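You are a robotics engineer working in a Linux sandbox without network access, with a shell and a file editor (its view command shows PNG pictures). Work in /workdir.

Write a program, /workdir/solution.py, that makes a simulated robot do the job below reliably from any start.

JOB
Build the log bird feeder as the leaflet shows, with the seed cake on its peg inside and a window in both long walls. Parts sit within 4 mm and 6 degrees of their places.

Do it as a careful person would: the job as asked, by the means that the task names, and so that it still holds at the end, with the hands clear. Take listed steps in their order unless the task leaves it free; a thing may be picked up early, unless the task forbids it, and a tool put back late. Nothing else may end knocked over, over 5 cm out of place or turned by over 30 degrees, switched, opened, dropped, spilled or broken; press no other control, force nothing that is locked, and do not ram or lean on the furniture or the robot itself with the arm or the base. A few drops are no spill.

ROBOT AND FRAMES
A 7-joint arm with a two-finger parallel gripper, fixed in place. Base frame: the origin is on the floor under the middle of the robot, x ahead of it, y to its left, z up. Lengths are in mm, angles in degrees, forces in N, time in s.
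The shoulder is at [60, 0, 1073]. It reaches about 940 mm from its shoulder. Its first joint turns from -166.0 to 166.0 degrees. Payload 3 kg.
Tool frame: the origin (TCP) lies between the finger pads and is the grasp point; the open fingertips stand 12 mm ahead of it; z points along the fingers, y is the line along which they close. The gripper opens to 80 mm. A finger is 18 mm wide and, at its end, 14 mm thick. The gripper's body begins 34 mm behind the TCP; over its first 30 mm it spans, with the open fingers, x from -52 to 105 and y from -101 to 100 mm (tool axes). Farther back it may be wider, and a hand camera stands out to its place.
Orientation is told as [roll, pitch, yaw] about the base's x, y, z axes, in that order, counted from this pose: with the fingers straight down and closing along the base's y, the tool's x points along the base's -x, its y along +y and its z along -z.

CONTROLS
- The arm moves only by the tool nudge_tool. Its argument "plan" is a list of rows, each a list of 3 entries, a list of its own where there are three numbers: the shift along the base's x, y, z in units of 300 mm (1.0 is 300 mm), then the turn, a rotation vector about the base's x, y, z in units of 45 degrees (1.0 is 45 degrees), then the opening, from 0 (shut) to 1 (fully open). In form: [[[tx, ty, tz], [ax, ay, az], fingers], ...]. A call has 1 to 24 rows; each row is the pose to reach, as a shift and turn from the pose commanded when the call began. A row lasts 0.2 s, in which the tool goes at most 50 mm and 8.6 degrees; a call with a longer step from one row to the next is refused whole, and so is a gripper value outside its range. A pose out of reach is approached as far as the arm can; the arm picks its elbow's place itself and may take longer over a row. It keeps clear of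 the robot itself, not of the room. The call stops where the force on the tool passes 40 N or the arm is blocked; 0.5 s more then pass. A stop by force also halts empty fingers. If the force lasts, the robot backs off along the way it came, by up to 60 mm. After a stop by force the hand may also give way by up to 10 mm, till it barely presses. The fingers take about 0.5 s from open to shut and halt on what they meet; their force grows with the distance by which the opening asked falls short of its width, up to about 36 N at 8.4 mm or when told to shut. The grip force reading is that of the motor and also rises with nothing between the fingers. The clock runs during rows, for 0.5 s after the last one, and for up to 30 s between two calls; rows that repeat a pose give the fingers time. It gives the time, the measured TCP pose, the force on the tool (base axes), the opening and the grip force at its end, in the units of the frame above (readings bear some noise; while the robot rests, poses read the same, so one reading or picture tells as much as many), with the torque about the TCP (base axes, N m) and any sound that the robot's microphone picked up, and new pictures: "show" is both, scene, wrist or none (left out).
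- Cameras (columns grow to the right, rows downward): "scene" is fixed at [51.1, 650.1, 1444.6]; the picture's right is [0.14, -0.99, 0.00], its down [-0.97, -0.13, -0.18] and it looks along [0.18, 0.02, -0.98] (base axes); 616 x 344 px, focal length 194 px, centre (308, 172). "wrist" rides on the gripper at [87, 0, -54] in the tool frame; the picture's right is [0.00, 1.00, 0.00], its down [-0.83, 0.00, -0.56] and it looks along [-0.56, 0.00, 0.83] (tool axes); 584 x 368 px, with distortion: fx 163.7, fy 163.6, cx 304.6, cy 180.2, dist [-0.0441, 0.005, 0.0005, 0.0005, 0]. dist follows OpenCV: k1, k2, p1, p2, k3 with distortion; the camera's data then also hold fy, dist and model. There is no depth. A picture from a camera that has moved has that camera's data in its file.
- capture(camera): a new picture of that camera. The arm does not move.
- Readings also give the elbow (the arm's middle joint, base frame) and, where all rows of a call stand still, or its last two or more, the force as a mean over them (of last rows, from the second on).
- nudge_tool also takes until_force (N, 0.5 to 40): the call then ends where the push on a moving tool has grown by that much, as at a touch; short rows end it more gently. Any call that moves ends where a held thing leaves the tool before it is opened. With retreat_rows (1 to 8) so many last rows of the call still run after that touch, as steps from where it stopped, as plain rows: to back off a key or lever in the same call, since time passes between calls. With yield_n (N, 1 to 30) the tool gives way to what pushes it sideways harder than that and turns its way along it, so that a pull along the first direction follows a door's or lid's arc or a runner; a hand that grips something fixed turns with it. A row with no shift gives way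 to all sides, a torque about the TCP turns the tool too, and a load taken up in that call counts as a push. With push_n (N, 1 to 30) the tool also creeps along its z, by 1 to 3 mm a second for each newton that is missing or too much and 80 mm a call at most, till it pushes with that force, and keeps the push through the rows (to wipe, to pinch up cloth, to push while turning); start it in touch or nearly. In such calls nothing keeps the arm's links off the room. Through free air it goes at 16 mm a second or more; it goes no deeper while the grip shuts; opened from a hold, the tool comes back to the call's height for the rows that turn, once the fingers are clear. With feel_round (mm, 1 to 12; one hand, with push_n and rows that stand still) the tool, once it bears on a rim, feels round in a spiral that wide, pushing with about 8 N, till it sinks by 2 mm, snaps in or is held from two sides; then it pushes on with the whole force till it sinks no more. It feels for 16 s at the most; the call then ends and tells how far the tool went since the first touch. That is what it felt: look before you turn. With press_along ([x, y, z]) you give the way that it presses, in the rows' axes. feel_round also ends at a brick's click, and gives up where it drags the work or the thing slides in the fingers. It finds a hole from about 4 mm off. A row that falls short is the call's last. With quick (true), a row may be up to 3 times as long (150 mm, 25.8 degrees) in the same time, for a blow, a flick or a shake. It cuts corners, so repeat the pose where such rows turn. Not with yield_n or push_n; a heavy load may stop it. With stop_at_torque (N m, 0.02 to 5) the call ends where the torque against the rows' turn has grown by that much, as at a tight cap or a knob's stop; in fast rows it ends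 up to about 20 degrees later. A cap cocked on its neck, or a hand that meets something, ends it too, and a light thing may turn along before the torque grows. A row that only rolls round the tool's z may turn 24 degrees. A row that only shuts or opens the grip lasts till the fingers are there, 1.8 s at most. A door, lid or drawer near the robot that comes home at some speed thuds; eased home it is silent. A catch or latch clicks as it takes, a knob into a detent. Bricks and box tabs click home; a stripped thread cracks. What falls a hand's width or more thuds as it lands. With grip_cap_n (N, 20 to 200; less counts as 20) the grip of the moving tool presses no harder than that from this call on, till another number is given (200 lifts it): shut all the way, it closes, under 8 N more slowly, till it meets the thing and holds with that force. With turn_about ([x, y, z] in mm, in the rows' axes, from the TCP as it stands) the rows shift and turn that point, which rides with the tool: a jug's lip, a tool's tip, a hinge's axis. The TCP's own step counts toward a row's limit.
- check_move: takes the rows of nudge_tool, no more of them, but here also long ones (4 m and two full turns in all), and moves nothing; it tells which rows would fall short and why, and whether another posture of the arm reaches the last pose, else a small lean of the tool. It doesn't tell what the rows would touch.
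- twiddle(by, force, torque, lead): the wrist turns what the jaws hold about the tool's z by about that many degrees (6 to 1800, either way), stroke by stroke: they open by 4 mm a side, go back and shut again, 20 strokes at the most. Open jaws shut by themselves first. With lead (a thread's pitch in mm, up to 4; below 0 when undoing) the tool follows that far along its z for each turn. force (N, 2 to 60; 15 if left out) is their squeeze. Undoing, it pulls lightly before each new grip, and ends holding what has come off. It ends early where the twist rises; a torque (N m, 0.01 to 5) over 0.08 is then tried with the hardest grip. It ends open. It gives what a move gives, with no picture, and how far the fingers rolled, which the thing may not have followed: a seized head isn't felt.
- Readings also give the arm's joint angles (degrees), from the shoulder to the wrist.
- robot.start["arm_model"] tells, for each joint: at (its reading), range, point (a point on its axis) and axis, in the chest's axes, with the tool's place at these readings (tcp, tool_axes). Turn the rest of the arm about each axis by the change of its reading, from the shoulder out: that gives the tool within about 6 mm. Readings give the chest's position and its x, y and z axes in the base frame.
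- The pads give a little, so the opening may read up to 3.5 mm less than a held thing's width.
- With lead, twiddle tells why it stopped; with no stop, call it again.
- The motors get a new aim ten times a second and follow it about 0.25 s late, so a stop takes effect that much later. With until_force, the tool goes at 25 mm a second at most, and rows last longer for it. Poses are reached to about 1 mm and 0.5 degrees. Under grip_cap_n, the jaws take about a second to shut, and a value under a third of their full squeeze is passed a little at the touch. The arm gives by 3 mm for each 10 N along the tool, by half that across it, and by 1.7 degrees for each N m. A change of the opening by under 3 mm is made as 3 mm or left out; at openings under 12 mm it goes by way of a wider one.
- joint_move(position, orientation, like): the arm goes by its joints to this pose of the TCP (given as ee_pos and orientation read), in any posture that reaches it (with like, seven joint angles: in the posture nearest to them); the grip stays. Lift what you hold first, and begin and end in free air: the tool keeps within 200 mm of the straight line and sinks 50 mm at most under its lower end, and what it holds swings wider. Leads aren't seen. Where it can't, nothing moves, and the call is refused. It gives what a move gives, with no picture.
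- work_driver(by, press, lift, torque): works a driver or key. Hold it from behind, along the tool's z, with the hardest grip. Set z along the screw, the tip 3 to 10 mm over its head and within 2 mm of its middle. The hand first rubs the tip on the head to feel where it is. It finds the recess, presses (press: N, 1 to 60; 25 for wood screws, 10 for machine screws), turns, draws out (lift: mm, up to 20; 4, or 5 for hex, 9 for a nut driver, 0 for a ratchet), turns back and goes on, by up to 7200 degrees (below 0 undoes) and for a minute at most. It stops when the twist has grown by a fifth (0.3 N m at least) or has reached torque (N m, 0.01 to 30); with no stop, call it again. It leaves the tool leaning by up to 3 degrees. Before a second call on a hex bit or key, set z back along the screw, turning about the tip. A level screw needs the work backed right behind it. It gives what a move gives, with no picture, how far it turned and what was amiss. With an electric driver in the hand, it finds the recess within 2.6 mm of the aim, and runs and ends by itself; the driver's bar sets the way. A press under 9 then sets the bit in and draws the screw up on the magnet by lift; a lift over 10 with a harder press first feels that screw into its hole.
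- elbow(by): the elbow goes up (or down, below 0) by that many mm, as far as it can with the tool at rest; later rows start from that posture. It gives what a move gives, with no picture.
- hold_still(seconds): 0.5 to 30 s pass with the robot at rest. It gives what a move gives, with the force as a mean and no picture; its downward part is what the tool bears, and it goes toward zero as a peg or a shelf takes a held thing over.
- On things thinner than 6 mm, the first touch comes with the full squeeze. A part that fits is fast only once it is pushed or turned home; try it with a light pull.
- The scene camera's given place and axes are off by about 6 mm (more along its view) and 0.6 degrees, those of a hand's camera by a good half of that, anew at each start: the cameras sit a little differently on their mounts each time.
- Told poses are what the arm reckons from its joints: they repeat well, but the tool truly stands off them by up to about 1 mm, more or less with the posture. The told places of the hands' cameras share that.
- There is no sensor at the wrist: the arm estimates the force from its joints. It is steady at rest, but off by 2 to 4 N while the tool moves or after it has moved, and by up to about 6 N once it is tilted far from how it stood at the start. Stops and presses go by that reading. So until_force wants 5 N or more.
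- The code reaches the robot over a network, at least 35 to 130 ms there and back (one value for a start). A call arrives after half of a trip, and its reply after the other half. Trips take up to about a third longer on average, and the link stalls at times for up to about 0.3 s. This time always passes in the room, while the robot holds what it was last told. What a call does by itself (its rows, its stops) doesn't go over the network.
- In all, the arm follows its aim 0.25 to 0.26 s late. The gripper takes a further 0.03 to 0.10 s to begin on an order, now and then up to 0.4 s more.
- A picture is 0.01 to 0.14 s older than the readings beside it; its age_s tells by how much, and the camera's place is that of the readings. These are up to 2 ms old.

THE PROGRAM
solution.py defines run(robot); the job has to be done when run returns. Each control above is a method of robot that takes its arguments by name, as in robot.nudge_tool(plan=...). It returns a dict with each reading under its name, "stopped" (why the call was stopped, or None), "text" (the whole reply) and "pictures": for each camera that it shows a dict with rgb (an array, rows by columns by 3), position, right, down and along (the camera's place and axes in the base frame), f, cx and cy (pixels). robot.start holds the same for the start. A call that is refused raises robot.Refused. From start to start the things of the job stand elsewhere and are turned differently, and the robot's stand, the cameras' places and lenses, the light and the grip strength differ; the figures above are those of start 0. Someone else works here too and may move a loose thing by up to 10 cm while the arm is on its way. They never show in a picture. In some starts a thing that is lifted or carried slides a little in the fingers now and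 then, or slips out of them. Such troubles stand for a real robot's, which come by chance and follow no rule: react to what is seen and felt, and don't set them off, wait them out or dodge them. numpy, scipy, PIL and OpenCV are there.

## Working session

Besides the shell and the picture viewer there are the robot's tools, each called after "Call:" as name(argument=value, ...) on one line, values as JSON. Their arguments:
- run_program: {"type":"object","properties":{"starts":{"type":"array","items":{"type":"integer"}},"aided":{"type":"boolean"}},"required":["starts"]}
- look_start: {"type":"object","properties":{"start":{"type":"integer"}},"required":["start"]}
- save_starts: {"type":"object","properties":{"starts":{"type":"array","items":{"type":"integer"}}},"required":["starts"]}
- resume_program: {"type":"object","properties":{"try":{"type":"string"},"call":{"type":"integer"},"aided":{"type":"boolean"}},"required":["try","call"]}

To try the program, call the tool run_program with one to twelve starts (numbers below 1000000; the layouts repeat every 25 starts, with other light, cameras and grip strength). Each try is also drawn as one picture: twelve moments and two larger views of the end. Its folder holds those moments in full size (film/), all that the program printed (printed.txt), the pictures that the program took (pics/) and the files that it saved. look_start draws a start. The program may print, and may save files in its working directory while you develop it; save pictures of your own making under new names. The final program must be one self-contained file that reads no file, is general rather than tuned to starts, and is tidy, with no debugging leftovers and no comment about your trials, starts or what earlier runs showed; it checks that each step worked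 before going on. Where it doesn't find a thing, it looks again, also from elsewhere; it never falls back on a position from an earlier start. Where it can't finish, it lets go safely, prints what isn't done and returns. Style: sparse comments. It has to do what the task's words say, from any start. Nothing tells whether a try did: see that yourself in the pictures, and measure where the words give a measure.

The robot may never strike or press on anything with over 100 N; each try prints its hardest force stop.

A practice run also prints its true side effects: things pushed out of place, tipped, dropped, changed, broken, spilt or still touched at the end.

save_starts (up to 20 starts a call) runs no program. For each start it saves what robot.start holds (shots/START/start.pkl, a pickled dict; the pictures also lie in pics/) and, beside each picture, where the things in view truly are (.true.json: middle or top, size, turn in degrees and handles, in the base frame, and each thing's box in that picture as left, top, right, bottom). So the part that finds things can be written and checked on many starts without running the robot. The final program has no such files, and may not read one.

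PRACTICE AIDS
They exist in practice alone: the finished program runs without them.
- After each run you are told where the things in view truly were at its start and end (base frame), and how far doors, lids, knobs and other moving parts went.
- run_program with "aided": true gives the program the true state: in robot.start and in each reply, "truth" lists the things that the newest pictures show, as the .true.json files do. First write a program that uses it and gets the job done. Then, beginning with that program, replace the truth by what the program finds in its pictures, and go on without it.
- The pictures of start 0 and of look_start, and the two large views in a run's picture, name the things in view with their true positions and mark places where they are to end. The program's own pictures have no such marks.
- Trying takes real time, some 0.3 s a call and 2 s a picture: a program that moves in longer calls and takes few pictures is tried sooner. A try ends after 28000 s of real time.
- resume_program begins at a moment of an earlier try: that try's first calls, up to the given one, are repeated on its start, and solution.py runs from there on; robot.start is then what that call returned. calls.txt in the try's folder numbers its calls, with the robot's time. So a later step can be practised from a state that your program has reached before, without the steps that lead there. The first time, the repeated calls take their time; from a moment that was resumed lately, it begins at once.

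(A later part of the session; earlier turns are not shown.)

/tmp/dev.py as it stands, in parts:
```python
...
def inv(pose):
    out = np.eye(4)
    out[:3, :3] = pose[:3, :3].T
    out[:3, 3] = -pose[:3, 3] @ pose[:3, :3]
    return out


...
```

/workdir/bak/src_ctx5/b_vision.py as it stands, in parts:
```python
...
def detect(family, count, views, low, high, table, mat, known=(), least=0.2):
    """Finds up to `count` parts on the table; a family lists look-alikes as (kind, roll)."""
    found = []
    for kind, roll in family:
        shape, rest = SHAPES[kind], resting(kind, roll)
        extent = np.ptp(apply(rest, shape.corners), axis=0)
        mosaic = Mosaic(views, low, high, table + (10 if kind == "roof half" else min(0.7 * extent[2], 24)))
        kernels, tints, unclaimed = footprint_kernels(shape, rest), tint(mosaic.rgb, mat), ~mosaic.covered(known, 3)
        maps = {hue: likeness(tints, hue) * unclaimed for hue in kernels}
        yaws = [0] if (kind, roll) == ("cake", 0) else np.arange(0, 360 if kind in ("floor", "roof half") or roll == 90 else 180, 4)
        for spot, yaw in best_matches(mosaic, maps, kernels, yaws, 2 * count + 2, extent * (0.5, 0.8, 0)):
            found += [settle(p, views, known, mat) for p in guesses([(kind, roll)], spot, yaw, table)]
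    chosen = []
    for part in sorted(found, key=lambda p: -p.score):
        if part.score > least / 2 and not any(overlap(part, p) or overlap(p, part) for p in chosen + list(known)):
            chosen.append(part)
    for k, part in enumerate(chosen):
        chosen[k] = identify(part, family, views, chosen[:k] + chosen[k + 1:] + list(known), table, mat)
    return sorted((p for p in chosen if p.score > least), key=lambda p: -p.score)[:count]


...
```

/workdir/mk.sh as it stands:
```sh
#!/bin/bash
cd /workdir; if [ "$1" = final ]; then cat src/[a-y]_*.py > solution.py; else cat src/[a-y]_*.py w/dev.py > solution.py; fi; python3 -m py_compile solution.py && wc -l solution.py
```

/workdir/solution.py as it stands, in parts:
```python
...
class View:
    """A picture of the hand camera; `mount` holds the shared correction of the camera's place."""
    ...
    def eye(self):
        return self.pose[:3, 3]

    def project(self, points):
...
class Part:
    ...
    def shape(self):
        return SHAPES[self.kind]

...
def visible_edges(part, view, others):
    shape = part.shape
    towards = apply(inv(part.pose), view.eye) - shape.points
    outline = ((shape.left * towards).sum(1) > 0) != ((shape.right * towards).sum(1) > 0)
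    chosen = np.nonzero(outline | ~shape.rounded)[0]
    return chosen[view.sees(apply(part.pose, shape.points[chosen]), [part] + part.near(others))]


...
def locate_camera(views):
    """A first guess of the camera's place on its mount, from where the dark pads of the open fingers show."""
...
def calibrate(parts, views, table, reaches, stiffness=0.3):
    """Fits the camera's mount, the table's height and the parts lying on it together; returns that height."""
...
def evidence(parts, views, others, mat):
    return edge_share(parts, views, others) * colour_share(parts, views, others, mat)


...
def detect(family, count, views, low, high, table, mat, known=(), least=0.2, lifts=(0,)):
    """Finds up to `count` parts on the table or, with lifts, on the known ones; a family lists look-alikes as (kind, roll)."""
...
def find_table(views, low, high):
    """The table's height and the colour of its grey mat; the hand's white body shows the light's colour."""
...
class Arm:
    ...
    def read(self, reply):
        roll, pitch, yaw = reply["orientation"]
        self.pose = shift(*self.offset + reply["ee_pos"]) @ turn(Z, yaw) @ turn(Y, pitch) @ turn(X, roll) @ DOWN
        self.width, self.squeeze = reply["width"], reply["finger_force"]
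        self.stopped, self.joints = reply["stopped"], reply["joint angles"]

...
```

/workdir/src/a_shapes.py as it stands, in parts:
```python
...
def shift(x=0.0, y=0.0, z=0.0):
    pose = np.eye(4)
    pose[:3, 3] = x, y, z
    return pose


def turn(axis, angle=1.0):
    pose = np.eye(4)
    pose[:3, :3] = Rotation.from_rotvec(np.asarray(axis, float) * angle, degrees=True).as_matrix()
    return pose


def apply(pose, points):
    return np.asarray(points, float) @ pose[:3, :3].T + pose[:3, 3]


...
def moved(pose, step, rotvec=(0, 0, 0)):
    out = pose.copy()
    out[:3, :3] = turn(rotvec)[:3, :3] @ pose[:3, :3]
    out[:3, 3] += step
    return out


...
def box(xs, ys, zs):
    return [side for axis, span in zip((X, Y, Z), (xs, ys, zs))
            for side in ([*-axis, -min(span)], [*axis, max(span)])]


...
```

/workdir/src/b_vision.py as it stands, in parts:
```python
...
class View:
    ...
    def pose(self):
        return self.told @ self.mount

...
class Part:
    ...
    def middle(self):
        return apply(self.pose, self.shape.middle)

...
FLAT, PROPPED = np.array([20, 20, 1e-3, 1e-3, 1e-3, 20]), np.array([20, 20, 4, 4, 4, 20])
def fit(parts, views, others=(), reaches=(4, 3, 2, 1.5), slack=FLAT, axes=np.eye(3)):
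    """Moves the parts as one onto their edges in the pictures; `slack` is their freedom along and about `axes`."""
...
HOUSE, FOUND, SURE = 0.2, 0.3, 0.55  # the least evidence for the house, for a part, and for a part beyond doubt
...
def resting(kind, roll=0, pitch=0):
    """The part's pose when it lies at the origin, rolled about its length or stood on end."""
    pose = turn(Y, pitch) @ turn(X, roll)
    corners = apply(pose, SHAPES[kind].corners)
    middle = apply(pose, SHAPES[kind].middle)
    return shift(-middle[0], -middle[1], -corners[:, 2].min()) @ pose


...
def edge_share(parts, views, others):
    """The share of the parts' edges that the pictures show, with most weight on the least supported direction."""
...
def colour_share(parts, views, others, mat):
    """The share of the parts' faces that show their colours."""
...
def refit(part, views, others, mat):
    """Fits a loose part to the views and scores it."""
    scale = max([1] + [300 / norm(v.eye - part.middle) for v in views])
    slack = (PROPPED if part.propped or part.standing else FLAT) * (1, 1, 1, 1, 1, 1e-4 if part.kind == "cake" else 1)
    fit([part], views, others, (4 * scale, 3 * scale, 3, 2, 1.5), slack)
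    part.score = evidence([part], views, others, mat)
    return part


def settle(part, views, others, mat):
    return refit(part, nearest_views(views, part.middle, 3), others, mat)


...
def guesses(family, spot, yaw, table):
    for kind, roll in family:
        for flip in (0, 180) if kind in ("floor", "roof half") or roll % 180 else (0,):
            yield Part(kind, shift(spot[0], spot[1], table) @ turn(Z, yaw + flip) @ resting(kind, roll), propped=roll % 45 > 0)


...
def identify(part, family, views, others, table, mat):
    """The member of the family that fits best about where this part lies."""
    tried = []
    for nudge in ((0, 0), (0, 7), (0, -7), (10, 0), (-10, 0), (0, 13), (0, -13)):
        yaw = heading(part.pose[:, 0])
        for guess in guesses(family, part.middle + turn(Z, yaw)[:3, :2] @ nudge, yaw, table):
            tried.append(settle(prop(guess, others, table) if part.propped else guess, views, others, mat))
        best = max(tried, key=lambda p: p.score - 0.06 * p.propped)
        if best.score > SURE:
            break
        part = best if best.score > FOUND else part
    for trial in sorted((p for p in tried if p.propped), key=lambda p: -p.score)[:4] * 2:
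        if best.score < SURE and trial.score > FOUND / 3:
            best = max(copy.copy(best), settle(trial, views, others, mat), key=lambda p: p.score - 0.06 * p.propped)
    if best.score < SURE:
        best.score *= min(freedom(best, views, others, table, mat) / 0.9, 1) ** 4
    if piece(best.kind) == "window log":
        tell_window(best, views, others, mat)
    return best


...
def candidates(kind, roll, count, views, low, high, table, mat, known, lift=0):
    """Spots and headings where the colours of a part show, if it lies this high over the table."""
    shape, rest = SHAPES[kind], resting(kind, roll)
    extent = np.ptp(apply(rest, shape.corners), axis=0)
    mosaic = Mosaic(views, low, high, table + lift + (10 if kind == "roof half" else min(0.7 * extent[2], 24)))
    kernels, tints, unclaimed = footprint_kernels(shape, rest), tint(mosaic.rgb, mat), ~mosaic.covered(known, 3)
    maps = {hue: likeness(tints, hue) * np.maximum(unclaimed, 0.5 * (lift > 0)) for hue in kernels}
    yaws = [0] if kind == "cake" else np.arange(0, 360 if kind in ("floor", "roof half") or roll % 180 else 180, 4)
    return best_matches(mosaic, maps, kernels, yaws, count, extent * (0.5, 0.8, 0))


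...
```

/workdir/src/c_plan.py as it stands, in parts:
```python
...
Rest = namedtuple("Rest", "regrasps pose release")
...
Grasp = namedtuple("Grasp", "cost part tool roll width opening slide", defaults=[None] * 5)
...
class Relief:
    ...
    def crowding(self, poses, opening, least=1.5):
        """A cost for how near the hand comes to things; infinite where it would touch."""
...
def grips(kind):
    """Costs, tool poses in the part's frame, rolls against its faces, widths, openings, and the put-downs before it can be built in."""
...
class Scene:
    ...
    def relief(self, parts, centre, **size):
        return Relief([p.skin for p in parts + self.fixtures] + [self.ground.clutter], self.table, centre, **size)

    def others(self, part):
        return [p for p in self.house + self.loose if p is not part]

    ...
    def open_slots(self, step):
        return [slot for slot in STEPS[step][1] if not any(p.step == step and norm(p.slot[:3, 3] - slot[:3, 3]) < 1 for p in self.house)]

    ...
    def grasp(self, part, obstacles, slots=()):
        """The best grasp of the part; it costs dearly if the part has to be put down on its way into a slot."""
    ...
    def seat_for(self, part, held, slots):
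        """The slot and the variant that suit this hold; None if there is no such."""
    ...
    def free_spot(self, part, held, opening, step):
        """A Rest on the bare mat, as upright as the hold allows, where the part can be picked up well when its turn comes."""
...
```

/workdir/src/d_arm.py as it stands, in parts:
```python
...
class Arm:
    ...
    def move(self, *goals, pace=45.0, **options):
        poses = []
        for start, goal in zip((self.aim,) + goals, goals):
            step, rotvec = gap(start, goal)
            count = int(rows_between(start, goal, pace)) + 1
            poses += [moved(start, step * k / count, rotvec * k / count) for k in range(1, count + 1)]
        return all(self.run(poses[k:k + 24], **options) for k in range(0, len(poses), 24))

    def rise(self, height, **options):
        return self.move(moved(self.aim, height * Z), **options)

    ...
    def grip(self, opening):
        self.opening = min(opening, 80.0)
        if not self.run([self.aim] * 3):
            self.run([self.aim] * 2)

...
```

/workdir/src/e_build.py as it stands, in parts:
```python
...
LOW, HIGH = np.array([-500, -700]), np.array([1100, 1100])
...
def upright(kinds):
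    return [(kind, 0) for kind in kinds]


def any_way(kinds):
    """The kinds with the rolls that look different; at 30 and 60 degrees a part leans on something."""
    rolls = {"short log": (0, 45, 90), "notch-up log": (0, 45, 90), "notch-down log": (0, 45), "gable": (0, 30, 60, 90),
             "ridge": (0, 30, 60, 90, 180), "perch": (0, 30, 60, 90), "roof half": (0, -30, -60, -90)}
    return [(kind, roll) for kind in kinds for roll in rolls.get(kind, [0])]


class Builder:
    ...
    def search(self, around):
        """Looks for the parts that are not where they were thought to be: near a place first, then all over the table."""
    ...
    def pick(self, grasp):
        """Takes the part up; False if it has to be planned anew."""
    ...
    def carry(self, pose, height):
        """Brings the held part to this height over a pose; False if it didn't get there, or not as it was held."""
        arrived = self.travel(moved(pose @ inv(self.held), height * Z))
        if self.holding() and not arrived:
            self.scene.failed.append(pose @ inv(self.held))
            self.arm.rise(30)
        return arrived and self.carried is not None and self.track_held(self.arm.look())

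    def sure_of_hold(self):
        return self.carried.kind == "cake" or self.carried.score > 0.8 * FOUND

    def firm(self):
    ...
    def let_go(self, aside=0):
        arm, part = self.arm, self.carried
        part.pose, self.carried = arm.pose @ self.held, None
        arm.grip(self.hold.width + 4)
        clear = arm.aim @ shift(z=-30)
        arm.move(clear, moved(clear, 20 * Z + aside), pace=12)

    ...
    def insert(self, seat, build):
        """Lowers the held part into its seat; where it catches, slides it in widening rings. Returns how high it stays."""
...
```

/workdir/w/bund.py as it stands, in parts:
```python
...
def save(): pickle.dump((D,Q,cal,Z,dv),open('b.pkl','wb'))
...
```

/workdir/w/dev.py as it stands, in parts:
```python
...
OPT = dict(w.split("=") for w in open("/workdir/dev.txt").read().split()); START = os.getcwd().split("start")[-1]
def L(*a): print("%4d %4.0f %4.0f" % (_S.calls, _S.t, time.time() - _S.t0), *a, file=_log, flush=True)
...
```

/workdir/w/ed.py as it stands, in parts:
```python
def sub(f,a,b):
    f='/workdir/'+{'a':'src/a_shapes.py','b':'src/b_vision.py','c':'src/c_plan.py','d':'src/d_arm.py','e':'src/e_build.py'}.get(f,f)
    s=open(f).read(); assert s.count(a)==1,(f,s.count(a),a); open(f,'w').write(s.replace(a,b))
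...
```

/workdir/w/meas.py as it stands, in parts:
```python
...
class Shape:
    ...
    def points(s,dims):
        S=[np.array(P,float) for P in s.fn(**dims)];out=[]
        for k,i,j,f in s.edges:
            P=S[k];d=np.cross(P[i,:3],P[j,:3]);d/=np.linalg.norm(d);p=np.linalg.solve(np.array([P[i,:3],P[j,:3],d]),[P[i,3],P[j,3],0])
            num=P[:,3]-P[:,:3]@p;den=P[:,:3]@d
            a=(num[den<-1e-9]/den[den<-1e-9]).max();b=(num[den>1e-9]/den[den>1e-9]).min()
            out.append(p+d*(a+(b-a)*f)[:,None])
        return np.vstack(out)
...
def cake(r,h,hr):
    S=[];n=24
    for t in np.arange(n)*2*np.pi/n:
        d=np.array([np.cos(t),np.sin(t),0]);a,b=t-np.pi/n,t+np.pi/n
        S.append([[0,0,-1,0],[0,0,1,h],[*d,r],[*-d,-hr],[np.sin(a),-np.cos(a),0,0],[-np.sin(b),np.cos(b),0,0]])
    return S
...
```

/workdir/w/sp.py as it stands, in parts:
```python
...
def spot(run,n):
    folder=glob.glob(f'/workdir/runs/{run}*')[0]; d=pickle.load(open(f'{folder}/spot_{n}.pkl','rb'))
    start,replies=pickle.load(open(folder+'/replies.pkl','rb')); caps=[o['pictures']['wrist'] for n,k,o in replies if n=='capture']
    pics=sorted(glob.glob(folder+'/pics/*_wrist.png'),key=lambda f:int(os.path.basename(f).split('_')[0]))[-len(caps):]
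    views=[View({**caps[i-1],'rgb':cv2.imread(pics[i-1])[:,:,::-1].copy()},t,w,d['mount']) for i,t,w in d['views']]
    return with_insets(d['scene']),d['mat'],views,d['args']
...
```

```bash
cd /workdir; cp -r src bak/src_ctx14a; cp solution.py bak/solution_061.py; sed -n '195,232p' src/a_shapes.py; sed -n '20,32p' src/e_build.py; cat w/views.py | head -40; cat > w/t60.py <<'EOF'
import sys,glob,json,os,pickle
exec("".join(open(f).read() for f in sorted(glob.glob('/workdir/src/[a-y]_*.py'))))
from PIL import Image
np.set_printoptions(precision=2,suppress=True,linewidth=200)
def load(run):
    mount=np.eye(4); V={}
    CAM=np.array([[0,1,0],[-0.83,0,-0.56],[-0.56,0,0.83]]).T
    CAM=Rotation.from_matrix(CAM).as_matrix()
    for f in sorted(glob.glob(f'/workdir/runs/{run}/pics/*_wrist.json')):
        d=json.load(open(f)); d['rgb']=np.asarray(Image.open(f[:-4]+'png').convert('RGB'))
        A=np.array([d[k] for k in ('right','down','along')]).T
        tool=np.eye(4); tool[:3,:3]=Rotation.from_matrix(A@CAM.T).as_matrix()
        v=View(d,tool,80,mount); v.rgb=d['rgb']; V[int(os.path.basename(f)[:3])]=v
    return V,mount
def overlay(v,parts,others,box=(200,90,410,248),k=2):
    im=cv2.resize(v.rgb,None,fx=k,fy=k,interpolation=cv2.INTER_CUBIC)
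    for p in parts:
        ch=visible_edges(p,v,others)
        for x,y in v.project(apply(p.pose,p.shape.points[ch])): cv2.circle(im,(int((x+.5)*k),int((y+.5)*k)),1,(255,0,255),-1)
    return im[box[1]*k:box[3]*k,box[0]*k:box[2]*k]
if __name__=='__main__':
    V,mount=load('062_start608')
    far=[V[n] for n in (2,5,7,9,12,14)]
    locate_camera(far); table,mat=find_table(far,LOW,HIGH); print(table,mat,mount[:3,3])
    close=[V[n] for n in (38,40,43,45,48)]
    floor=detect(upright(['floor']),1,close[:1],np.array([200,50]),np.array([700,550]),table,mat,least=0.05)[0]
    table=calibrate([floor],close+far,table,(10,10,8,6,5,4),200); table=calibrate([floor],close+far,table,(5,4,3,2,2,1.5,1.5))
    print(table,floor.pose,evidence([floor],close,[],mat))
    pickle.dump((mount,table,mat,floor.pose),open('/tmp/s608.pkl','wb'))
EOF
python3 w/t60.py
```

```text
def gable_solids():
    solids = feet(82.8, 58, 9, 6)
    for d in (1, -1):
        roof = [plane((d * np.tan(np.radians(SLOPE)), 0, 1), (d * 82.8, 0, 15.6))]
        solids += [box((0, d * 82.8), (-9, 9), (6, 35.6)) + roof, box((d * 7.6, d * 82.8), (-9, 9), (35.6, 60)) + roof]
    return solids


def roof_solids():
    spans = ((-81.8, -48.35), (-39.65, 39.65), (48.35, 81.8))
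    return ([box(xs, (-52.8, -20.4), (0, 6.5)) for xs in [(-81.8, 81.8)]] + [box(xs, (-20.4, -8.8), (0, 6.5)) for xs in spans]
            + [box((-81.8, 81.8), (-8.8, 52.8), (0, 6.5))])


# Each part has x along its length and its origin under its middle; the floor's is under the cake's peg.
SHAPES = {
    "floor": Shape((BOARD, [box((-90, 90), (-105, 75), (0, 14.9))]),
                   (RUST, [s for y in (44, -44) for s in log_solids(166, 58, y=y, z=16, sides=(1,))]),
                   (PALE, [cone(0, 0, (14.9, 34.5), 3.9)] + [cone(x, -88, (14.9, 26.7), 2.9) for x in (40, -40)])),
    "cake": Shape((SEED, [cone(0, 0, (0, 23.5), 24.8, sides=30)]), rings=[(z * Z, 5.3) for z in (0, 23.5)]),
    "pinched cake": Shape((SEED, [cone(0, 0, (0.3, 23.5), 24.8, sides=30, squash=0.955)]), rings=[(z * Z, 5.1) for z in (0, 23.5)]),
    "short log": Shape((PALE, log_solids(138, 44))),
    "notch-up log": Shape((RUST, log_solids(166, 58, window=1))),
    "notch-down log": Shape((RUST, log_solids(166, 58, window=-1))),
    "perch": Shape((GREEN, [s for x in (40, -40) for s in (cone(x, 0, (0, 31.8), 7.9), cone(x, 0, (31.8, 34.9), 7.9, 4.9))]
                    + [box((-40, 40), (-4.8, 4.8), (18.6, 28.6))])),
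    "gable": Shape((RUST, gable_solids()), (PALE, [cone(x, 0, (30, 47.6), 3) for x in (45, -45)])),
    "ridge": Shape((RED, feet(85.5, 44, 6.8, 7.6) + [box((-85.5, 85.5), (-6.8, 6.8), (7.6, 39.6))])),
    "roof half": Shape((DARK, roof_solids()), (PALE, [box((-81.3, 81.3), (11.3, 22.6), (6.5, 19.4))])),
    "leaflet": Shape((PAPER, [box((-210, 210), (0, 300), (5, 265))
                              + [plane((0, d * 3 ** 0.5, 1), (0, 150, 264.8)) for d in (1, -1)]]), spacing=4),
}


def piece(kind):
    """The two kinds of window log are one piece, either way up."""
    return "window log" if kind.startswith("notch") else kind
    return [(kind, 0) for kind in kinds]


def any_way(kinds):
    """The kinds with the rolls that look different; at 30 and 60 degrees a part leans on something."""
    rolls = {"short log": (0, 45, 90), "notch-up log": (0, 45, 90), "notch-down log": (0, 45), "gable": (0, 30, 60, 90),
             "ridge": (0, 30, 60, 90, 180), "perch": (0, 30, 60, 90), "roof half": (0, -30, -60, -90)}
    return [(kind, roll) for kind in kinds for roll in rolls.get(kind, [0])]


class Builder:
    def __init__(self, robot):
        self.arm = Arm(robot)
from base import *
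def allviews(run):
    folder=glob.glob(f'/workdir/runs/{run}*')[0]
    start,replies=pickle.load(open(folder+'/replies.pkl','rb'))
    pics=sorted(glob.glob(folder+'/pics/*_wrist.png'),key=lambda f:int(os.path.basename(f).split('_')[0]))
    ncap=sum(n=='capture' for n,k,o in replies); pics=pics[-ncap:]
    mount=np.eye(4); out=[]; last=start
    for n,k,o in replies:
        if n=='capture':
            p=dict(o['pictures']['wrist']); p['rgb']=cv2.imread(pics[len(out)])[:,:,::-1].copy()
            out.append(View(p,tool(last),last['width'],mount))
        else: last=o
    return out
def oldviews(s):
    start,shots=load(s); mount=np.eye(4)
    return [View(p,tool(r),r['width'],mount) for r,p in shots]
740.0 [117.21 126.83 125.64] [2.22 3.28 2.46]
740.4378996922136 [[  0.73   0.69  -0.   440.58]
 [ -0.69   0.73  -0.   297.13]
 [ -0.     0.     1.   740.44]
 [  0.     0.     0.     1.  ]] 0.7518160879950597
```

```bash
cd /workdir; cat > w/t61.py <<'EOF'
exec(open('/workdir/w/t60.py').read().split("if __name__")[0])
V,mount=load('062_start608'); m,table,mat,fp=pickle.load(open('/tmp/s608.pkl','rb')); mount[:]=m
floor=Part('floor',fp)
ns=[101,104,106,108,111,123]
best=None
for tw in range(0,360,45):
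  for h in (28,35):
    p=Part('cake',fp@shift(z=h)@turn(Z,tw)@turn(Y,20),True)
    fit([p],[V[n] for n in ns],[floor],(8,6,4,3,3,2,1.5),np.array([20,20,20,20,20,1e-3]),p.pose[:3,:3])
    p.score=evidence([p],[V[n] for n in ns],[floor],mat)
    print(tw,h,p.middle,p.pose[:3,2],round(p.score,2))
    if best is None or p.score>best.score: best=p
for n in [98]+ns: print(n,edge_share([best],[V[n]],[floor]),colour_share([best],[V[n]],[floor],mat), V[n].tool[:3,2], V[n].tool[:3,3])
for views in ([101],[101,104,106,108],[114],[114,116,118,121],[126,129,131,133]):
    r=detect(any_way(['cake']),2,[V[n] for n in views],fp[:2,3]-260,fp[:2,3]+260,table,mat,[floor],0.05,(0,25,60,95))
    print(views,[(p.middle,p.pose[:3,2],round(p.score,2),p.propped) for p in r])
ims=[overlay(V[n],[best],[floor],k=3) for n in ns]
Image.fromarray(np.vstack([np.hstack(ims[:3]),np.hstack(ims[3:])])).save('/tmp/o.png')
EOF
python3 w/t61.py
```

```text
0 28 [443.73 295.77 779.71] [ 0.23 -0.34  0.91] 0.18
0 35 [443.24 296.19 784.6 ] [ 0.28 -0.23  0.93] 0.17
45 28 [444.02 298.33 779.15] [0.37 0.   0.93] 0.2
45 35 [443.49 298.77 784.93] [0.35 0.05 0.94] 0.23
90 28 [440.26 301.72 778.46] [0.25 0.23 0.94] 0.28
90 35 [439.85 302.01 787.43] [0.3  0.19 0.94] 0.26
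135 28 [438.63 301.66 781.36] [-0.16  0.44  0.88] 0.39
135 35 [438.33 301.67 784.03] [-0.07  0.42  0.9 ] 0.33
180 28 [438.82 301.32 778.62] [-0.21  0.28  0.94] 0.37
180 35 [438.28 301.85 781.6 ] [-0.19  0.27  0.94] 0.33
225 28 [439.26 301.85 777.43] [-0.33 -0.15  0.93] 0.35
225 35 [438.92 302.66 779.55] [-0.31 -0.25  0.92] 0.36
270 28 [437.64 297.14 780.52] [-0.28 -0.33  0.9 ] 0.21
270 35 [437.8  298.68 781.91] [-0.21 -0.25  0.95] 0.21
315 28 [440.3  293.41 781.52] [ 0.06 -0.5   0.86] 0.19
315 35 [440.01 293.65 785.54] [ 0.05 -0.43  0.9 ] 0.16
98 0.3904929998918153 0.910385034586254 [ 0.01 -0.   -1.  ] [440.6  297.39 831.16]
101 0.45943876991493404 0.9082654519723027 [ 0.    0.01 -1.  ] [472.11 322.27 949.89]
104 0.4090779602021448 0.9270322910045874 [ 0.  0. -1.] [421.21 333.26 940.1 ]
106 0.4056815739284277 0.9117290238218922 [ 0.3   0.24 -0.92] [414.01 276.54 931.84]
108 0.45236380797991244 0.9264341319600741 [-0.19  0.08 -0.98] [519.14 265.63 946.9 ]
111 0.26163972352316595 0.8340269412313189 [-0.04  0.25 -0.97] [437.74 302.43 840.61]
123 0.28010522743849736 0.8944098020141775 [ 0.02  0.18 -0.98] [438.02 301.71 837.7 ]
[101] [(array([437.  , 300.67, 785.19]), array([-0.06, -0.02,  1.  ]), 0.59, True), (array([205.72, 467.54, 752.19]), array([ 0., -0.,  1.]), np.float64(0.05), False)]
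[101, 104, 106, 108] [(array([437.76, 302.7 , 780.44]), array([ 0.08, -0.22,  0.97]), 0.37, True), (array([205.72, 467.54, 752.19]), array([ 0., -0.,  1.]), np.float64(0.05), False)]
[114] [(array([437.18, 300.84, 785.2 ]), array([-0.08,  0.  ,  1.  ]), 0.57, True)]
[114, 116, 118, 121] [(array([437.88, 302.39, 778.82]), array([ 0.02, -0.2 ,  0.98]), 0.42, True)]
[126, 129, 131, 133] [(array([437.38, 302.14, 779.91]), array([ 0.09, -0.17,  0.98]), 0.36, True)]
```

View /tmp/o.png

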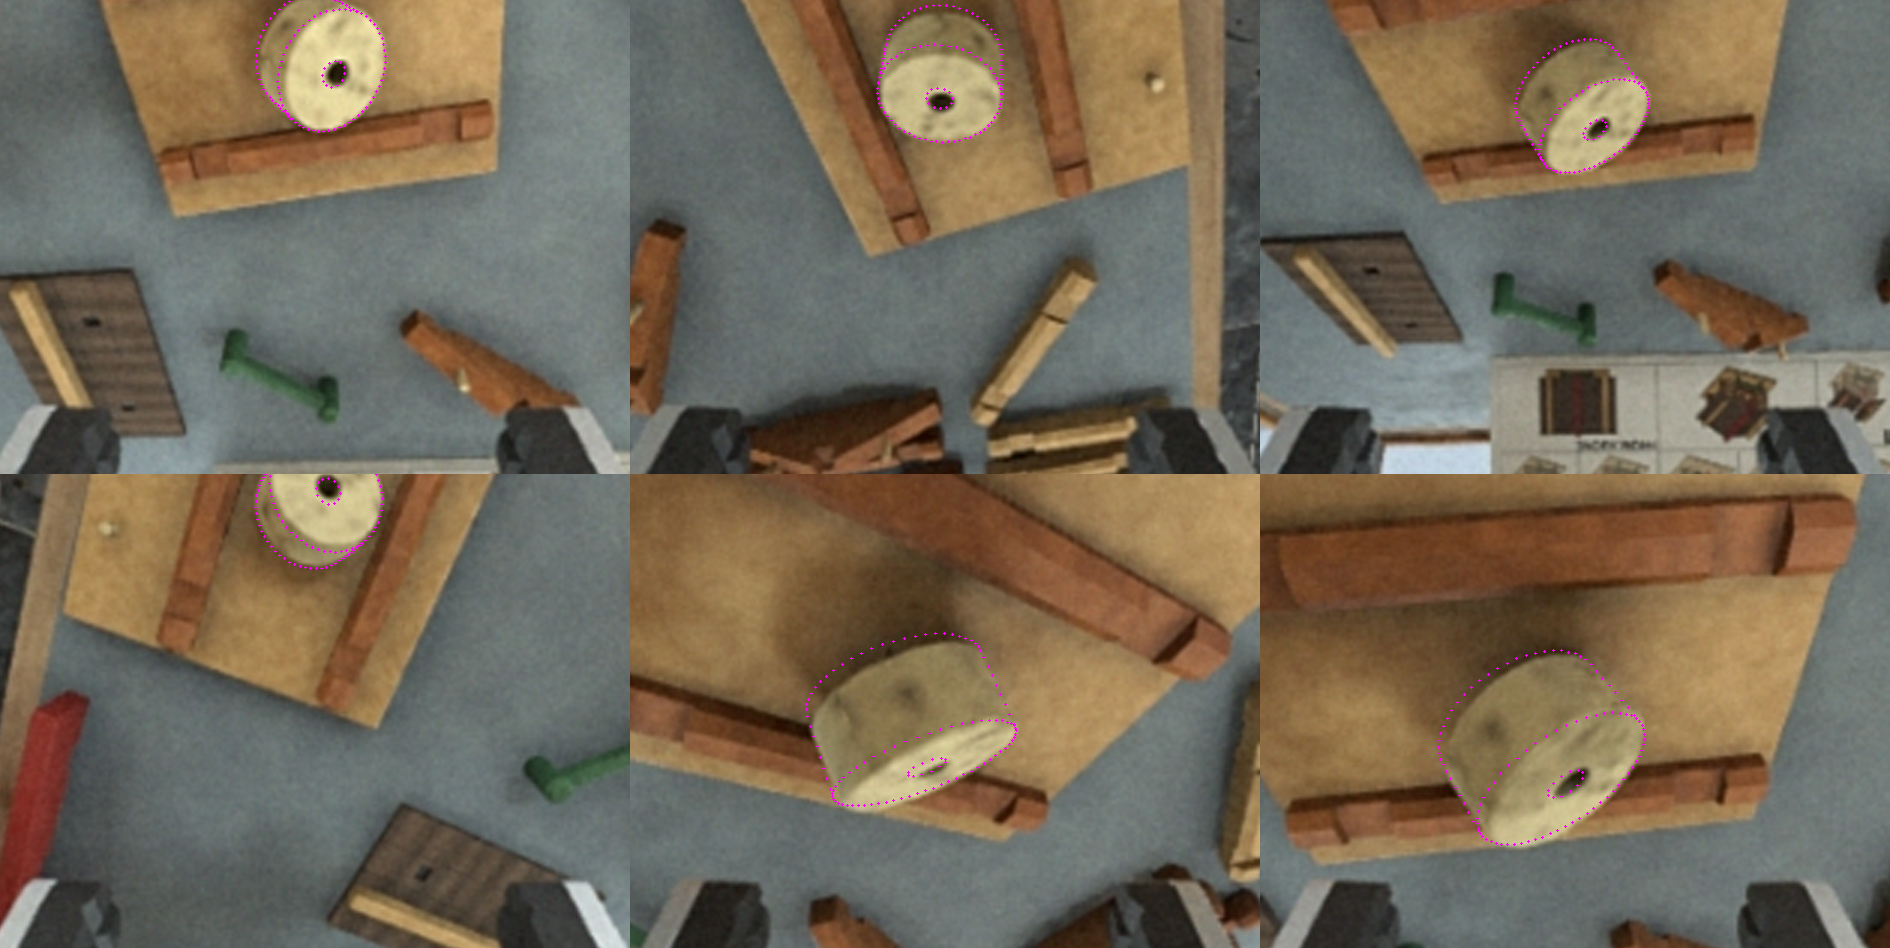

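```bash
cd /workdir; sed -n '95,175p' src/a_shapes.py; cat > w/t62.py <<'EOF'
exec(open('/workdir/w/t60.py').read().split("if __name__")[0])
V,mount=load('062_start608'); m,table,mat,fp=pickle.load(open('/tmp/s608.pkl','rb')); mount[:]=m
floor=Part('floor',fp)
ns=[101,104,106,108,111,123]; vs=[V[n] for n in ns]
for tw in (45,135,180,270):
  for t in (0,10,20):
    p=Part('cake',shift(438,302,782)@turn(Z,tw-43)@turn(Y,t)@shift(z=-11.75),True)
    for i in range(6):
        fit([p],vs,[floor],(4,4,3,3,2,1.5),np.array([20,20,20,20,20,1e-3]),p.pose[:3,:3])
    print(tw,t,p.middle,p.pose[:3,2],round(evidence([p],vs,[floor],mat),2))
EOF
python3 w/t62.py
```

```text
            solids += [box((0, d * half), ys, (z - 1.4 * s, z + 6 * s)) + ramp(d) for d in (1, -1)]
        else:
            solids.append(box((9.5 - notch, notch - 9.5), ys, zs) + bevels)
    return solids


def feet(half, notch, width, depth):
    spans = ((-half, -notch - 9.8), (9.8 - notch, notch - 9.8), (notch + 9.8, half))
    return [box(xs, (-width, width), (0, depth)) for xs in spans]


class Shape:
    """A union of coloured convex solids, with sample points on its edges and faces."""

    def __init__(self, *groups, rings=(), spacing=3.0):
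        self.solids = [np.array(s, float) for _, solids in groups for s in solids]
        hues = [hue for hue, solids in groups for _ in solids]
        edges, faces, corners, skin = [], [], [], []
        for planes, hue in zip(self.solids, hues):
            ends = []
            for i, j, a, b in self.segments(planes):
                ends += [a, b]
                count = max(1, round(norm(b - a) / spacing))
                along = (b - a) / norm(b - a)
                points = a + np.outer((np.arange(count) + 0.5) / count, b - a)
                edges += [(p, along, planes[i, :3], planes[j, :3]) for p in points[self.creased(points, planes[i, :3], along)]]
            corners += ends
            faces += [(p, side[:3], hue) for side in planes for p in self.face_points(planes, side, np.array(ends), 7, 14)]
            skin += [self.face_points(planes, side, np.array(ends), spacing, 200) for side in planes]
        for centre, radius in rings:
            for a in np.arange(12) * np.pi / 6:
                out = np.array([np.cos(a), np.sin(a), 0])
                edges.append((centre + radius * out, np.cross(Z, out), Z, -out))
        self.points, self.along, self.left, self.right = (np.array(column) for column in zip(*edges))
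        self.rounded = (self.left * self.right).sum(1) > 0.92
        self.spots, self.normals, self.hues = (np.array(column) for column in zip(*faces))
        self.corners = np.unique(np.round(corners, 2), axis=0)
        self.skin = np.vstack(skin + [self.points, self.corners]).astype(np.float32)
        self.low, self.high = self.corners.min(0), self.corners.max(0)
        self.middle = (self.low + self.high) / 2
        self.radius = norm(self.corners - self.middle).max()

    @staticmethod
    def segments(planes):
        for i, j in itertools.combinations(range(len(planes)), 2):
            along = np.cross(planes[i, :3], planes[j, :3])
            if norm(along) < 1e-6:
                continue
            along /= norm(along)
            point = np.linalg.solve([planes[i, :3], planes[j, :3], along], [planes[i, 3], planes[j, 3], 0])
            room, rate = planes[:, 3] - planes[:, :3] @ point, planes[:, :3] @ along
            if (room[abs(rate) < 1e-9] < -1e-6).any():
                continue
            first, last = (room[rate < -1e-9] / rate[rate < -1e-9]).max(), (room[rate > 1e-9] / rate[rate > 1e-9]).min()
            if last - first > 0.4:
                yield i, j, point + first * along, point + last * along

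    def creased(self, points, normal, along):
        angles = (np.arange(48) + 0.5) * np.pi / 24
        circle = np.outer(np.cos(angles), normal) + np.outer(np.sin(angles), np.cross(along, normal))
        filled = (self.distance(points[:, None] + 0.15 * circle) < 1e-6).mean(1)
        return (abs(filled - 0.5) > 0.03) & (filled < 0.97)

    def face_points(self, planes, side, corners, spacing, most):
        corners = corners[abs(corners @ side[:3] - side[3]) < 1e-4]
        if len(corners) < 3:
            return np.zeros((0, 3))
        u = np.cross(side[:3], Y if abs(side[0]) > 0.9 else X)
        axes = np.array([u, np.cross(side[:3], u)]) / norm(u)
        flat = corners @ axes.T
        ticks = [a + (b - a) * (np.arange(n) + 0.5) / n
                 for a, b in zip(flat.min(0), flat.max(0)) for n in [int(np.clip((b - a) / spacing, 1, most))]]
        points = np.array(list(itertools.product(*ticks))) @ axes + side[:3] * side[3]
        points = points[(points @ planes[:, :3].T < planes[:, 3] + 1e-4).all(1)]
        return points[self.distance(points + 0.3 * side[:3]) > 0]

    def distance(self, points):
        """A lower bound of the distance to the shape; below zero inside it."""
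        return np.min([(points @ planes[:, :3].T - planes[:, 3]).max(-1) for planes in self.solids], axis=0)

    def hides(self, points, eye):
45 0 [436.95 302.07 781.79] [ 0.22 -0.14  0.97] 0.33
45 10 [436.93 302.05 781.77] [ 0.21 -0.15  0.97] 0.33
45 20 [436.9  302.01 781.71] [ 0.21 -0.15  0.97] 0.33
135 0 [436.78 301.91 782.07] [ 0.22 -0.14  0.97] 0.33
135 10 [437.99 301.05 782.23] [ 0.05 -0.03  1.  ] 0.29
135 20 [438.11 302.36 781.84] [-0.24  0.49  0.84] 0.61
180 0 [436.96 302.06 781.69] [ 0.2  -0.15  0.97] 0.32
180 10 [438.56 300.73 781.7 ] [-0.05 -0.    1.  ] 0.31
180 20 [438.11 302.39 781.8 ] [-0.24  0.49  0.84] 0.61
270 0 [436.8  301.9  782.07] [ 0.22 -0.14  0.97] 0.33
270 10 [437.76 302.96 780.05] [ 0.04 -0.25  0.97] 0.33
270 20 [438.63 303.06 780.04] [-0.27 -0.31  0.91] 0.35
```

```bash
cd /workdir; cat w/ed.py; python3 - <<'EOF'
import sys; sys.path.insert(0,'w')
def sub(f,a,b):
    s=open(f).read(); assert s.count(a)==1,(f,a,s.count(a)); open(f,'w').write(s.replace(a,b))
B='src/b_vision.py'
sub(B,'''    slack = (PROPPED if part.propped or part.standing else FLAT) * (1, 1, 1, 1, 1, 1e-4 if part.kind == "cake" else 1)
    fit([part], views, others, (4 * scale, 3 * scale, 3, 2, 1.5), slack)
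''','''    slack, axes = PROPPED if part.propped or part.standing else FLAT, np.eye(3)
    if part.kind == "cake":
        slack, axes = slack * (1, 1, 1, 1, 1, 1e-4), part.pose[:3, :3]
    fit([part], views, others, (4 * scale, 3 * scale, 3, 2, 1.5), slack, axes)
''')
sub(B,'''            yield Part(kind, shift(spot[0], spot[1], table) @ turn(Z, yaw + flip) @ resting(kind, roll), propped=roll % 45 > 0)
''','''            pose = shift(spot[0], spot[1], table) @ turn(Z, yaw + flip) @ resting(kind, roll)
            yield Part(kind, pose, propped=roll % (180 if kind == "cake" else 45) > 0)


def leanings(cake):
    """The cake about the same middle, leaning every way."""
    for tilt, towards in itertools.product((18, 36, 54, 72), range(0, 360, 30)):
        yield Part("cake", shift(*cake.middle) @ turn(Z, towards) @ turn(X, tilt) @ shift(*-cake.shape.middle), propped=True)
''')
sub(B,'''        part = best if best.score > FOUND else part
''','''        part = best if best.score > FOUND else part
    if ("cake", 90) in family and (best.propped or best.score < SURE):
        tried += [settle(guess, views, others, mat) for guess in leanings(best)]
        best = max(tried, key=lambda p: p.score - 0.06 * p.propped)
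''')
sub(B,'''    yaws = [0] if kind == "cake" else''','''    yaws = [0] if (kind, roll) == ("cake", 0) else''')
sub('src/e_build.py','''"roof half": (0, -30, -60, -90)}
    return [(kind, roll) for kind in kinds for roll in rolls.get(kind, [0])]''','''"roof half": (0, -30, -60, -90), "cake": (0, 90)}
    return [(kind, roll) for kind in kinds for roll in rolls[kind]]''')
EOF
cat > w/t63.py <<'EOF'
exec(open('/workdir/w/t60.py').read().split("if __name__")[0])
import time
V,mount=load('062_start608'); m,table,mat,fp=pickle.load(open('/tmp/s608.pkl','rb')); mount[:]=m
floor=Part('floor',fp)
for views in ([101],[101,104,106,108],[114],[114,116,118,121],[126,129,131,133],[85]):
  for lifts in ((0,),(0,25,60,95)) if len(views)==1 else ((0,25,60,95),):
    t=time.time()
    r=detect(any_way(['cake']),2,[V[n] for n in views],fp[:2,3]-260,fp[:2,3]+260,table,mat,[floor],0.2,lifts)
    print(views,lifts,[(p.middle,p.pose[:3,2],round(p.score,2),p.propped) for p in r],'%.1f s'%(time.time()-t))
    if r and views!=[85]:
        for n in (111,123):
            q=refit(copy.copy(r[0]),[V[n]],[floor],mat); print('     ',n,q.middle,q.pose[:3,2],round(q.score,2))
EOF
python3 w/t63.py
```

```text
def sub(f,a,b):
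    f='/workdir/'+{'a':'src/a_shapes.py','b':'src/b_vision.py','c':'src/c_plan.py','d':'src/d_arm.py','e':'src/e_build.py'}.get(f,f)
    s=open(f).read(); assert s.count(a)==1,(f,s.count(a),a); open(f,'w').write(s.replace(a,b))
def between(f,a,b,new):
    f='/workdir/'+{'a':'src/a_shapes.py','b':'src/b_vision.py','c':'src/c_plan.py','d':'src/d_arm.py','e':'src/e_build.py'}.get(f,f)
    s=open(f).read(); assert s.count(a)==1,(f,s.count(a),a); i=s.index(a); j=s.index(b,i+1) if b else len(s); open(f,'w').write(s[:i]+new+s[j:])
[101] (0,) [(array([202.72, 464.48, 755.18]), array([-0.33,  0.5 ,  0.8 ]), np.float64(0.23), True), (array([248.82, 480.14, 777.03]), array([0.86, 0.47, 0.21]), 0.22, True)] 2.1 s
      111 [204.27 461.77 756.41] [-0.25  0.48  0.84] 0.2
      123 [198.79 468.04 751.56] [-0.29  0.41  0.86] 0.2
[101] (0, 25, 60, 95) [(array([438.77, 302.75, 778.63]), array([-0.25,  0.49,  0.84]), 0.77, True), (array([202.72, 464.48, 755.18]), array([-0.33,  0.5 ,  0.8 ]), np.float64(0.23), True)] 3.0 s
      111 [438.92 306.59 778.93] [-0.23  0.46  0.86] 0.53
      123 [440.04 304.79 779.15] [-0.24  0.47  0.85] 0.55
[101, 104, 106, 108] (0, 25, 60, 95) [(array([438.38, 302.36, 781.17]), array([-0.24,  0.5 ,  0.83]), 0.71, True), (array([263.74, 470.76, 784.89]), array([-0.55,  0.23,  0.8 ]), 0.21, True)] 6.8 s
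      111 [438.92 306.56 778.97] [-0.23  0.46  0.86] 0.54
      123 [439.93 304.67 779.32] [-0.23  0.47  0.85] 0.56
[114] (0,) [] 2.1 s
[114] (0, 25, 60, 95) [(array([438.56, 302.62, 778.91]), array([-0.25,  0.49,  0.83]), 0.82, True)] 2.9 s
      111 [438.91 306.57 778.95] [-0.23  0.46  0.86] 0.54
      123 [440.01 304.76 779.19] [-0.24  0.47  0.85] 0.56
[114, 116, 118, 121] (0, 25, 60, 95) [(array([438.3 , 302.24, 781.06]), array([-0.24,  0.5 ,  0.83]), 0.67, True), (array([238.34, 464.49, 783.62]), array([-0.54, -0.03,  0.84]), 0.21, True)] 7.1 s
      111 [438.91 306.57 778.95] [-0.23  0.46  0.86] 0.54
      123 [439.93 304.67 779.33] [-0.23  0.47  0.85] 0.56
[126, 129, 131, 133] (0, 25, 60, 95) [(array([438.24, 302.33, 780.72]), array([-0.24,  0.5 ,  0.83]), 0.72, True)] 7.0 s
      111 [438.91 306.58 778.94] [-0.23  0.46  0.86] 0.54
      123 [439.96 304.7  779.27] [-0.23  0.47  0.85] 0.56
[85] (0,) [(array([577.77, 243.02, 752.19]), array([-0., -0.,  1.]), 0.73, False)] 0.6 s
[85] (0, 25, 60, 95) [(array([579.88, 242.72, 749.66]), array([-0.21,  0.04,  0.98]), 0.8, True)] 1.3 s
```

```bash
cd /workdir; python3 - <<'EOF'
import sys; sys.path.insert(0,'w')
from ed import *
sub('e','''        return self.carried.kind == "cake" or self.carried.score > 0.8 * FOUND
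''','''        return not self.carried.propped if self.carried.kind == "cake" else self.carried.score > 0.8 * FOUND
''')
EOF
ls w | tr '\n' ' '; echo; ls w/*exp* w/x*.py 2>/dev/null | tail -5; ls runs/060*/cp_0.pkl runs/056*/cp_0.pkl | tr '\n' ' '
cat > w/t64.py <<'EOF'
exec(open('/workdir/w/t60.py').read().split("if __name__")[0])
V,mount=load('062_start608'); m,table,mat,fp=pickle.load(open('/tmp/s608.pkl','rb')); mount[:]=m
floor=Part('floor',fp)
for views in ([60],[62],[65],[67],[69],[60,62,65,67,69],[21,23,25,28,30,33,35],[2,5,7,9,12,14]):
    vs=[V[n] for n in views]; c=np.mean([v.eye[:2] for v in vs],0); R=260 if len(vs)<6 else 900
    r=detect(any_way(['cake']),3,vs,c-R,c+R,table,mat,[floor],0.15,(0,) if len(vs)==1 else (0,25))
    print(views,[(p.middle.round(),p.pose[:3,2],round(p.score,2),p.propped) for p in r])
EOF
python3 w/t64.py
```

```text
NOTES.md a.png a1.png allpics.py arm0.py around.py b.pkl b.png b2.py base.py bench.py bund.py c1.py c2.py c3.py c4.py c5.py c6.py c7.py cakes.py cakestat.py calls.py det0.pkl det1.pkl det10.pkl det11.pkl det12.pkl det13.pkl det14.pkl det15.pkl det16.pkl det17.pkl det18.pkl det19.pkl det2.pkl det20.pkl det21.pkl det22.pkl det23.pkl det24.pkl det3.pkl det5.pkl det6.pkl det7.pkl det8.pkl det9.pkl dev.py e1.py e2.py e3.py e4.py e5.py ed.py ev1.py exp1.py exp2.py exp3.py exp4.py exp5.py exp_c2.py exp_drag.py exp_drop.py exp_inspect.py g1.py g2.py g3.py g4.py geo.py h1.py hooks.py ins.py ins2.py ins3.py ins4.py leaf0.pkl leaf1.pkl leaf10.pkl leaf11.pkl leaf12.pkl leaf13.pkl leaf14.pkl leaf15.pkl leaf16.pkl leaf17.pkl leaf18.pkl leaf19.pkl leaf2.pkl leaf20.pkl leaf21.pkl leaf22.pkl leaf23.pkl leaf24.pkl leaf3.pkl leaf5.pkl leaf6.pkl leaf7.pkl leaf8.pkl leaf9.pkl m0.png m1.png m2.png m3.png m4.png meas.py mon.sh mont.py mos.py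 mos2.py o1.txt o2.txt pics.py q.py r1.txt r2.txt replay.py roofpose.pkl runs.txt searches.py sh.py sheet.py show.py sp.py st.py stats.py sum.sh t1.py t10.py t11.py t12.py t13.py t14.py t15.py t16.pkl t16.py t17.py t18.py t19.py t2.py t20.py t21.py t22.py t23.py t24.py t25.py t26.py t27.py t28.py t29.py t3.py t30.py t31.py t32.py t33.py t34.py t35.py t36.py t37.py t38.py t39.py t4.py t40.py t41.py t42.py t43.py t44.py t45.py t46.py t47.py t48.py t49.py t5.py t50.py t51.py t52.py t53.py t54.py t55.py t6.py t60.py t61.py t62.py t63.py t7.py t8.py t9.py truth045.txt v1.py v2.py v3.py v4.py views.py 
w/exp5.py
w/exp_c2.py
w/exp_drag.py
w/exp_drop.py
w/exp_inspect.py
runs/056_start549/cp_0.pkl runs/056_start550/cp_0.pkl runs/056_start551/cp_0.pkl runs/056_start552/cp_0.pkl runs/056_start553/cp_0.pkl runs/056_start554/cp_0.pkl runs/056_start555/cp_0.pkl runs/056_start563/cp_0.pkl runs/056_start564/cp_0.pkl runs/056_start566/cp_0.pkl runs/056_start568/cp_0.pkl runs/056_start572/cp_0.pkl runs/060_start575/cp_0.pkl runs/060_start576/cp_0.pkl runs/060_start577/cp_0.pkl runs/060_start578/cp_0.pkl runs/060_start579/cp_0.pkl runs/060_start580/cp_0.pkl runs/060_start581/cp_0.pkl runs/060_start582/cp_0.pkl runs/060_start583/cp_0.pkl runs/060_start584/cp_0.pkl runs/060_start585/cp_0.pkl runs/060_start586/cp_0.pkl [60] [(array([114., 700., 754.]), array([-0.54,  0.29,  0.79]), 0.24, True), (array([158., 623., 748.]), array([-0.51,  0.66,  0.55]), 0.21, True)]
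[62] []
[65] [(array([-60., 809., 784.]), array([-0.29,  0.46,  0.84]), 0.31, True), (array([-40., 784., 774.]), array([-0.33,  0.49,  0.8 ]), 0.29, True), (array([-31., 761., 750.]), array([-0.29,  0.51,  0.81]), np.float64(0.25), True)]
[67] [(array([-10., 753., 774.]), array([-0.58,  0.38,  0.72]), np.float64(0.2), True)]
[69] [(array([108., 688., 750.]), array([ 0.66, -0.25,  0.71]), np.float64(0.19), True)]
[60, 62, 65, 67, 69] [(array([-64., 800., 769.]), array([ 0.83, -0.53, -0.18]), np.float64(0.16), True)]
[21, 23, 25, 28, 30, 33, 35] [(array([578., 242., 752.]), array([0.02, 0.  , 1.  ]), 0.81, True), (array([-142.,  888.,  770.]), array([-0.48,  0.36,  0.8 ]), np.float64(0.28), True), (array([-73., 818., 767.]), array([-0.41,  0.61,  0.68]), np.float64(0.26), True)]
[2, 5, 7, 9, 12, 14] [(array([578., 242., 752.]), array([0., 0., 1.]), 0.76, False)]
```

```bash
cd /workdir; cat w/exp_drop.py; sed -n '/def let_go/,/def insert/p' src/e_build.py >/dev/null; grep -n "step 0\|STEP 0" runs/060*/log.txt | head -3
```

```text
def _build(b):
    arm, scene = b.arm, b.scene
    for kind in OPT["kinds"].split("/")[int(START) % 2].replace("_", " ").split(","):
        L("#### TEST", kind)
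        g = min((scene.grasp(p, scene.others(p)) for p in scene.loose if p.kind == kind and p.pose[2, 2] > .99), key=lambda g: g.cost)
        if not b.pick(g): continue
        spot = scene.free_spot(b.carried, b.held, 24, 0)
        if not b.carry(spot.pose, 80): continue
        aim = arm.aim; side = 1 if (aim[:3, 1] @ (aim[:3, 3] - SHOULDER)) < 0 else -1
        arm.move(aim @ turn(X, 65 * side)); arm.grip(40); arm.move(aim); arm.grip(0)
        known = [p for p in scene.loose if p is not b.carried]
        b.holding()
        for k in range(6):
            new = [p for p in scene.loose if piece(p.kind) == piece(kind) and not any(norm(p.middle - q.middle) < 8 for q in known)]
            if not new: L("#### LOST"); break
            p = new[0]; L("#### STATE", p.kind, p.middle, p.pose[2, :3], p.score)
            if p.pose[2, 2] > 0.99: break
            g = scene.next_grasp(p)
            if g.tool is None: L("#### NO GRASP"); break
            if b.pick(g): b.set_aside(0)
            if g.part is not p: known.append(g.part)
Builder.build = _build
runs/060_start575/log.txt:3:  53  108  346 === STEP 0 cake
runs/060_start576/log.txt:3:  53  105  297 === STEP 0 cake
runs/060_start577/log.txt:3:  57  111  323 === STEP 0 cake
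```

```bash
cd /workdir; cat > w/exp_cake.py <<'EOF'
_build0 = Builder.build
CASES = [(10, 0, 36), (18, 0, 36), (0, 14, 36), (0, 52, 30), (-93, -60, 18), (-25, -82, 29), (3, 0, 80), "rim", "rim", (0, 5, 60), (60, 36, 30), (-12, -10, 90)]
def _build(b):
    global best_rest
    arm, scene = b.arm, b.scene
    case = CASES[(int(START) - 575 + int(OPT.get("rot", 0))) % 12]; L("#### CASE", case)
    for _ in range(3):
        cake = [p for p in scene.loose if p.kind == "cake"][0]
        if case == "rim":
            costs, poses, rolls, widths, openings, detours = grips("cake")
            ok = np.nonzero((rolls == 0) & (abs(poses[:, 2, 2] + 0.707) < 0.01))[0]
            c = np.array([scene.relief(scene.others(cake), cake.middle).crowding(cake.pose @ poses[ok], 66)])[0]
            k = ok[c.argmin()]; g = Grasp(0, cake, poses[k], 0, widths[k], 66)
        else:
            g = scene.grasp(cake, scene.others(cake), scene.open_slots(0))
        if b.pick(g): break
    if case == "rim":
        keep = best_rest
        pose = [resting("cake", 0, s) for s in (90, -90) if (resting("cake", 0, s) @ inv(b.held))[2, 2] < 0][0]
        best_rest = lambda *a: Rest(1, pose, pose)
        spot = scene.free_spot(b.carried, b.held, 54, 0); best_rest = keep
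        b.carry(spot.release, 38); arm.move(moved(spot.release @ inv(b.held), -1 * Z), pace=3)
    else:
        slot, variant = scene.seat_for(b.carried, b.held, scene.open_slots(0))
        goal = scene.floor.pose @ shift(*case) @ variant
        b.carry(goal, 40); arm.move(goal @ inv(b.held), pace=10)
    part = b.carried; b.let_go(); b.carried = part; arm.grip(47); arm.squeeze = 0
    L("#### RELEASED")
    b.carried = None; scene.loose.remove(part); arm.rise(40); b.search(part.middle)
    _build0(b)
Builder.build = _build
EOF
echo "skip=060 until=0 exp=exp_cake.py" > dev.txt; ./mk.sh
```

```text
2061 solution.py
```

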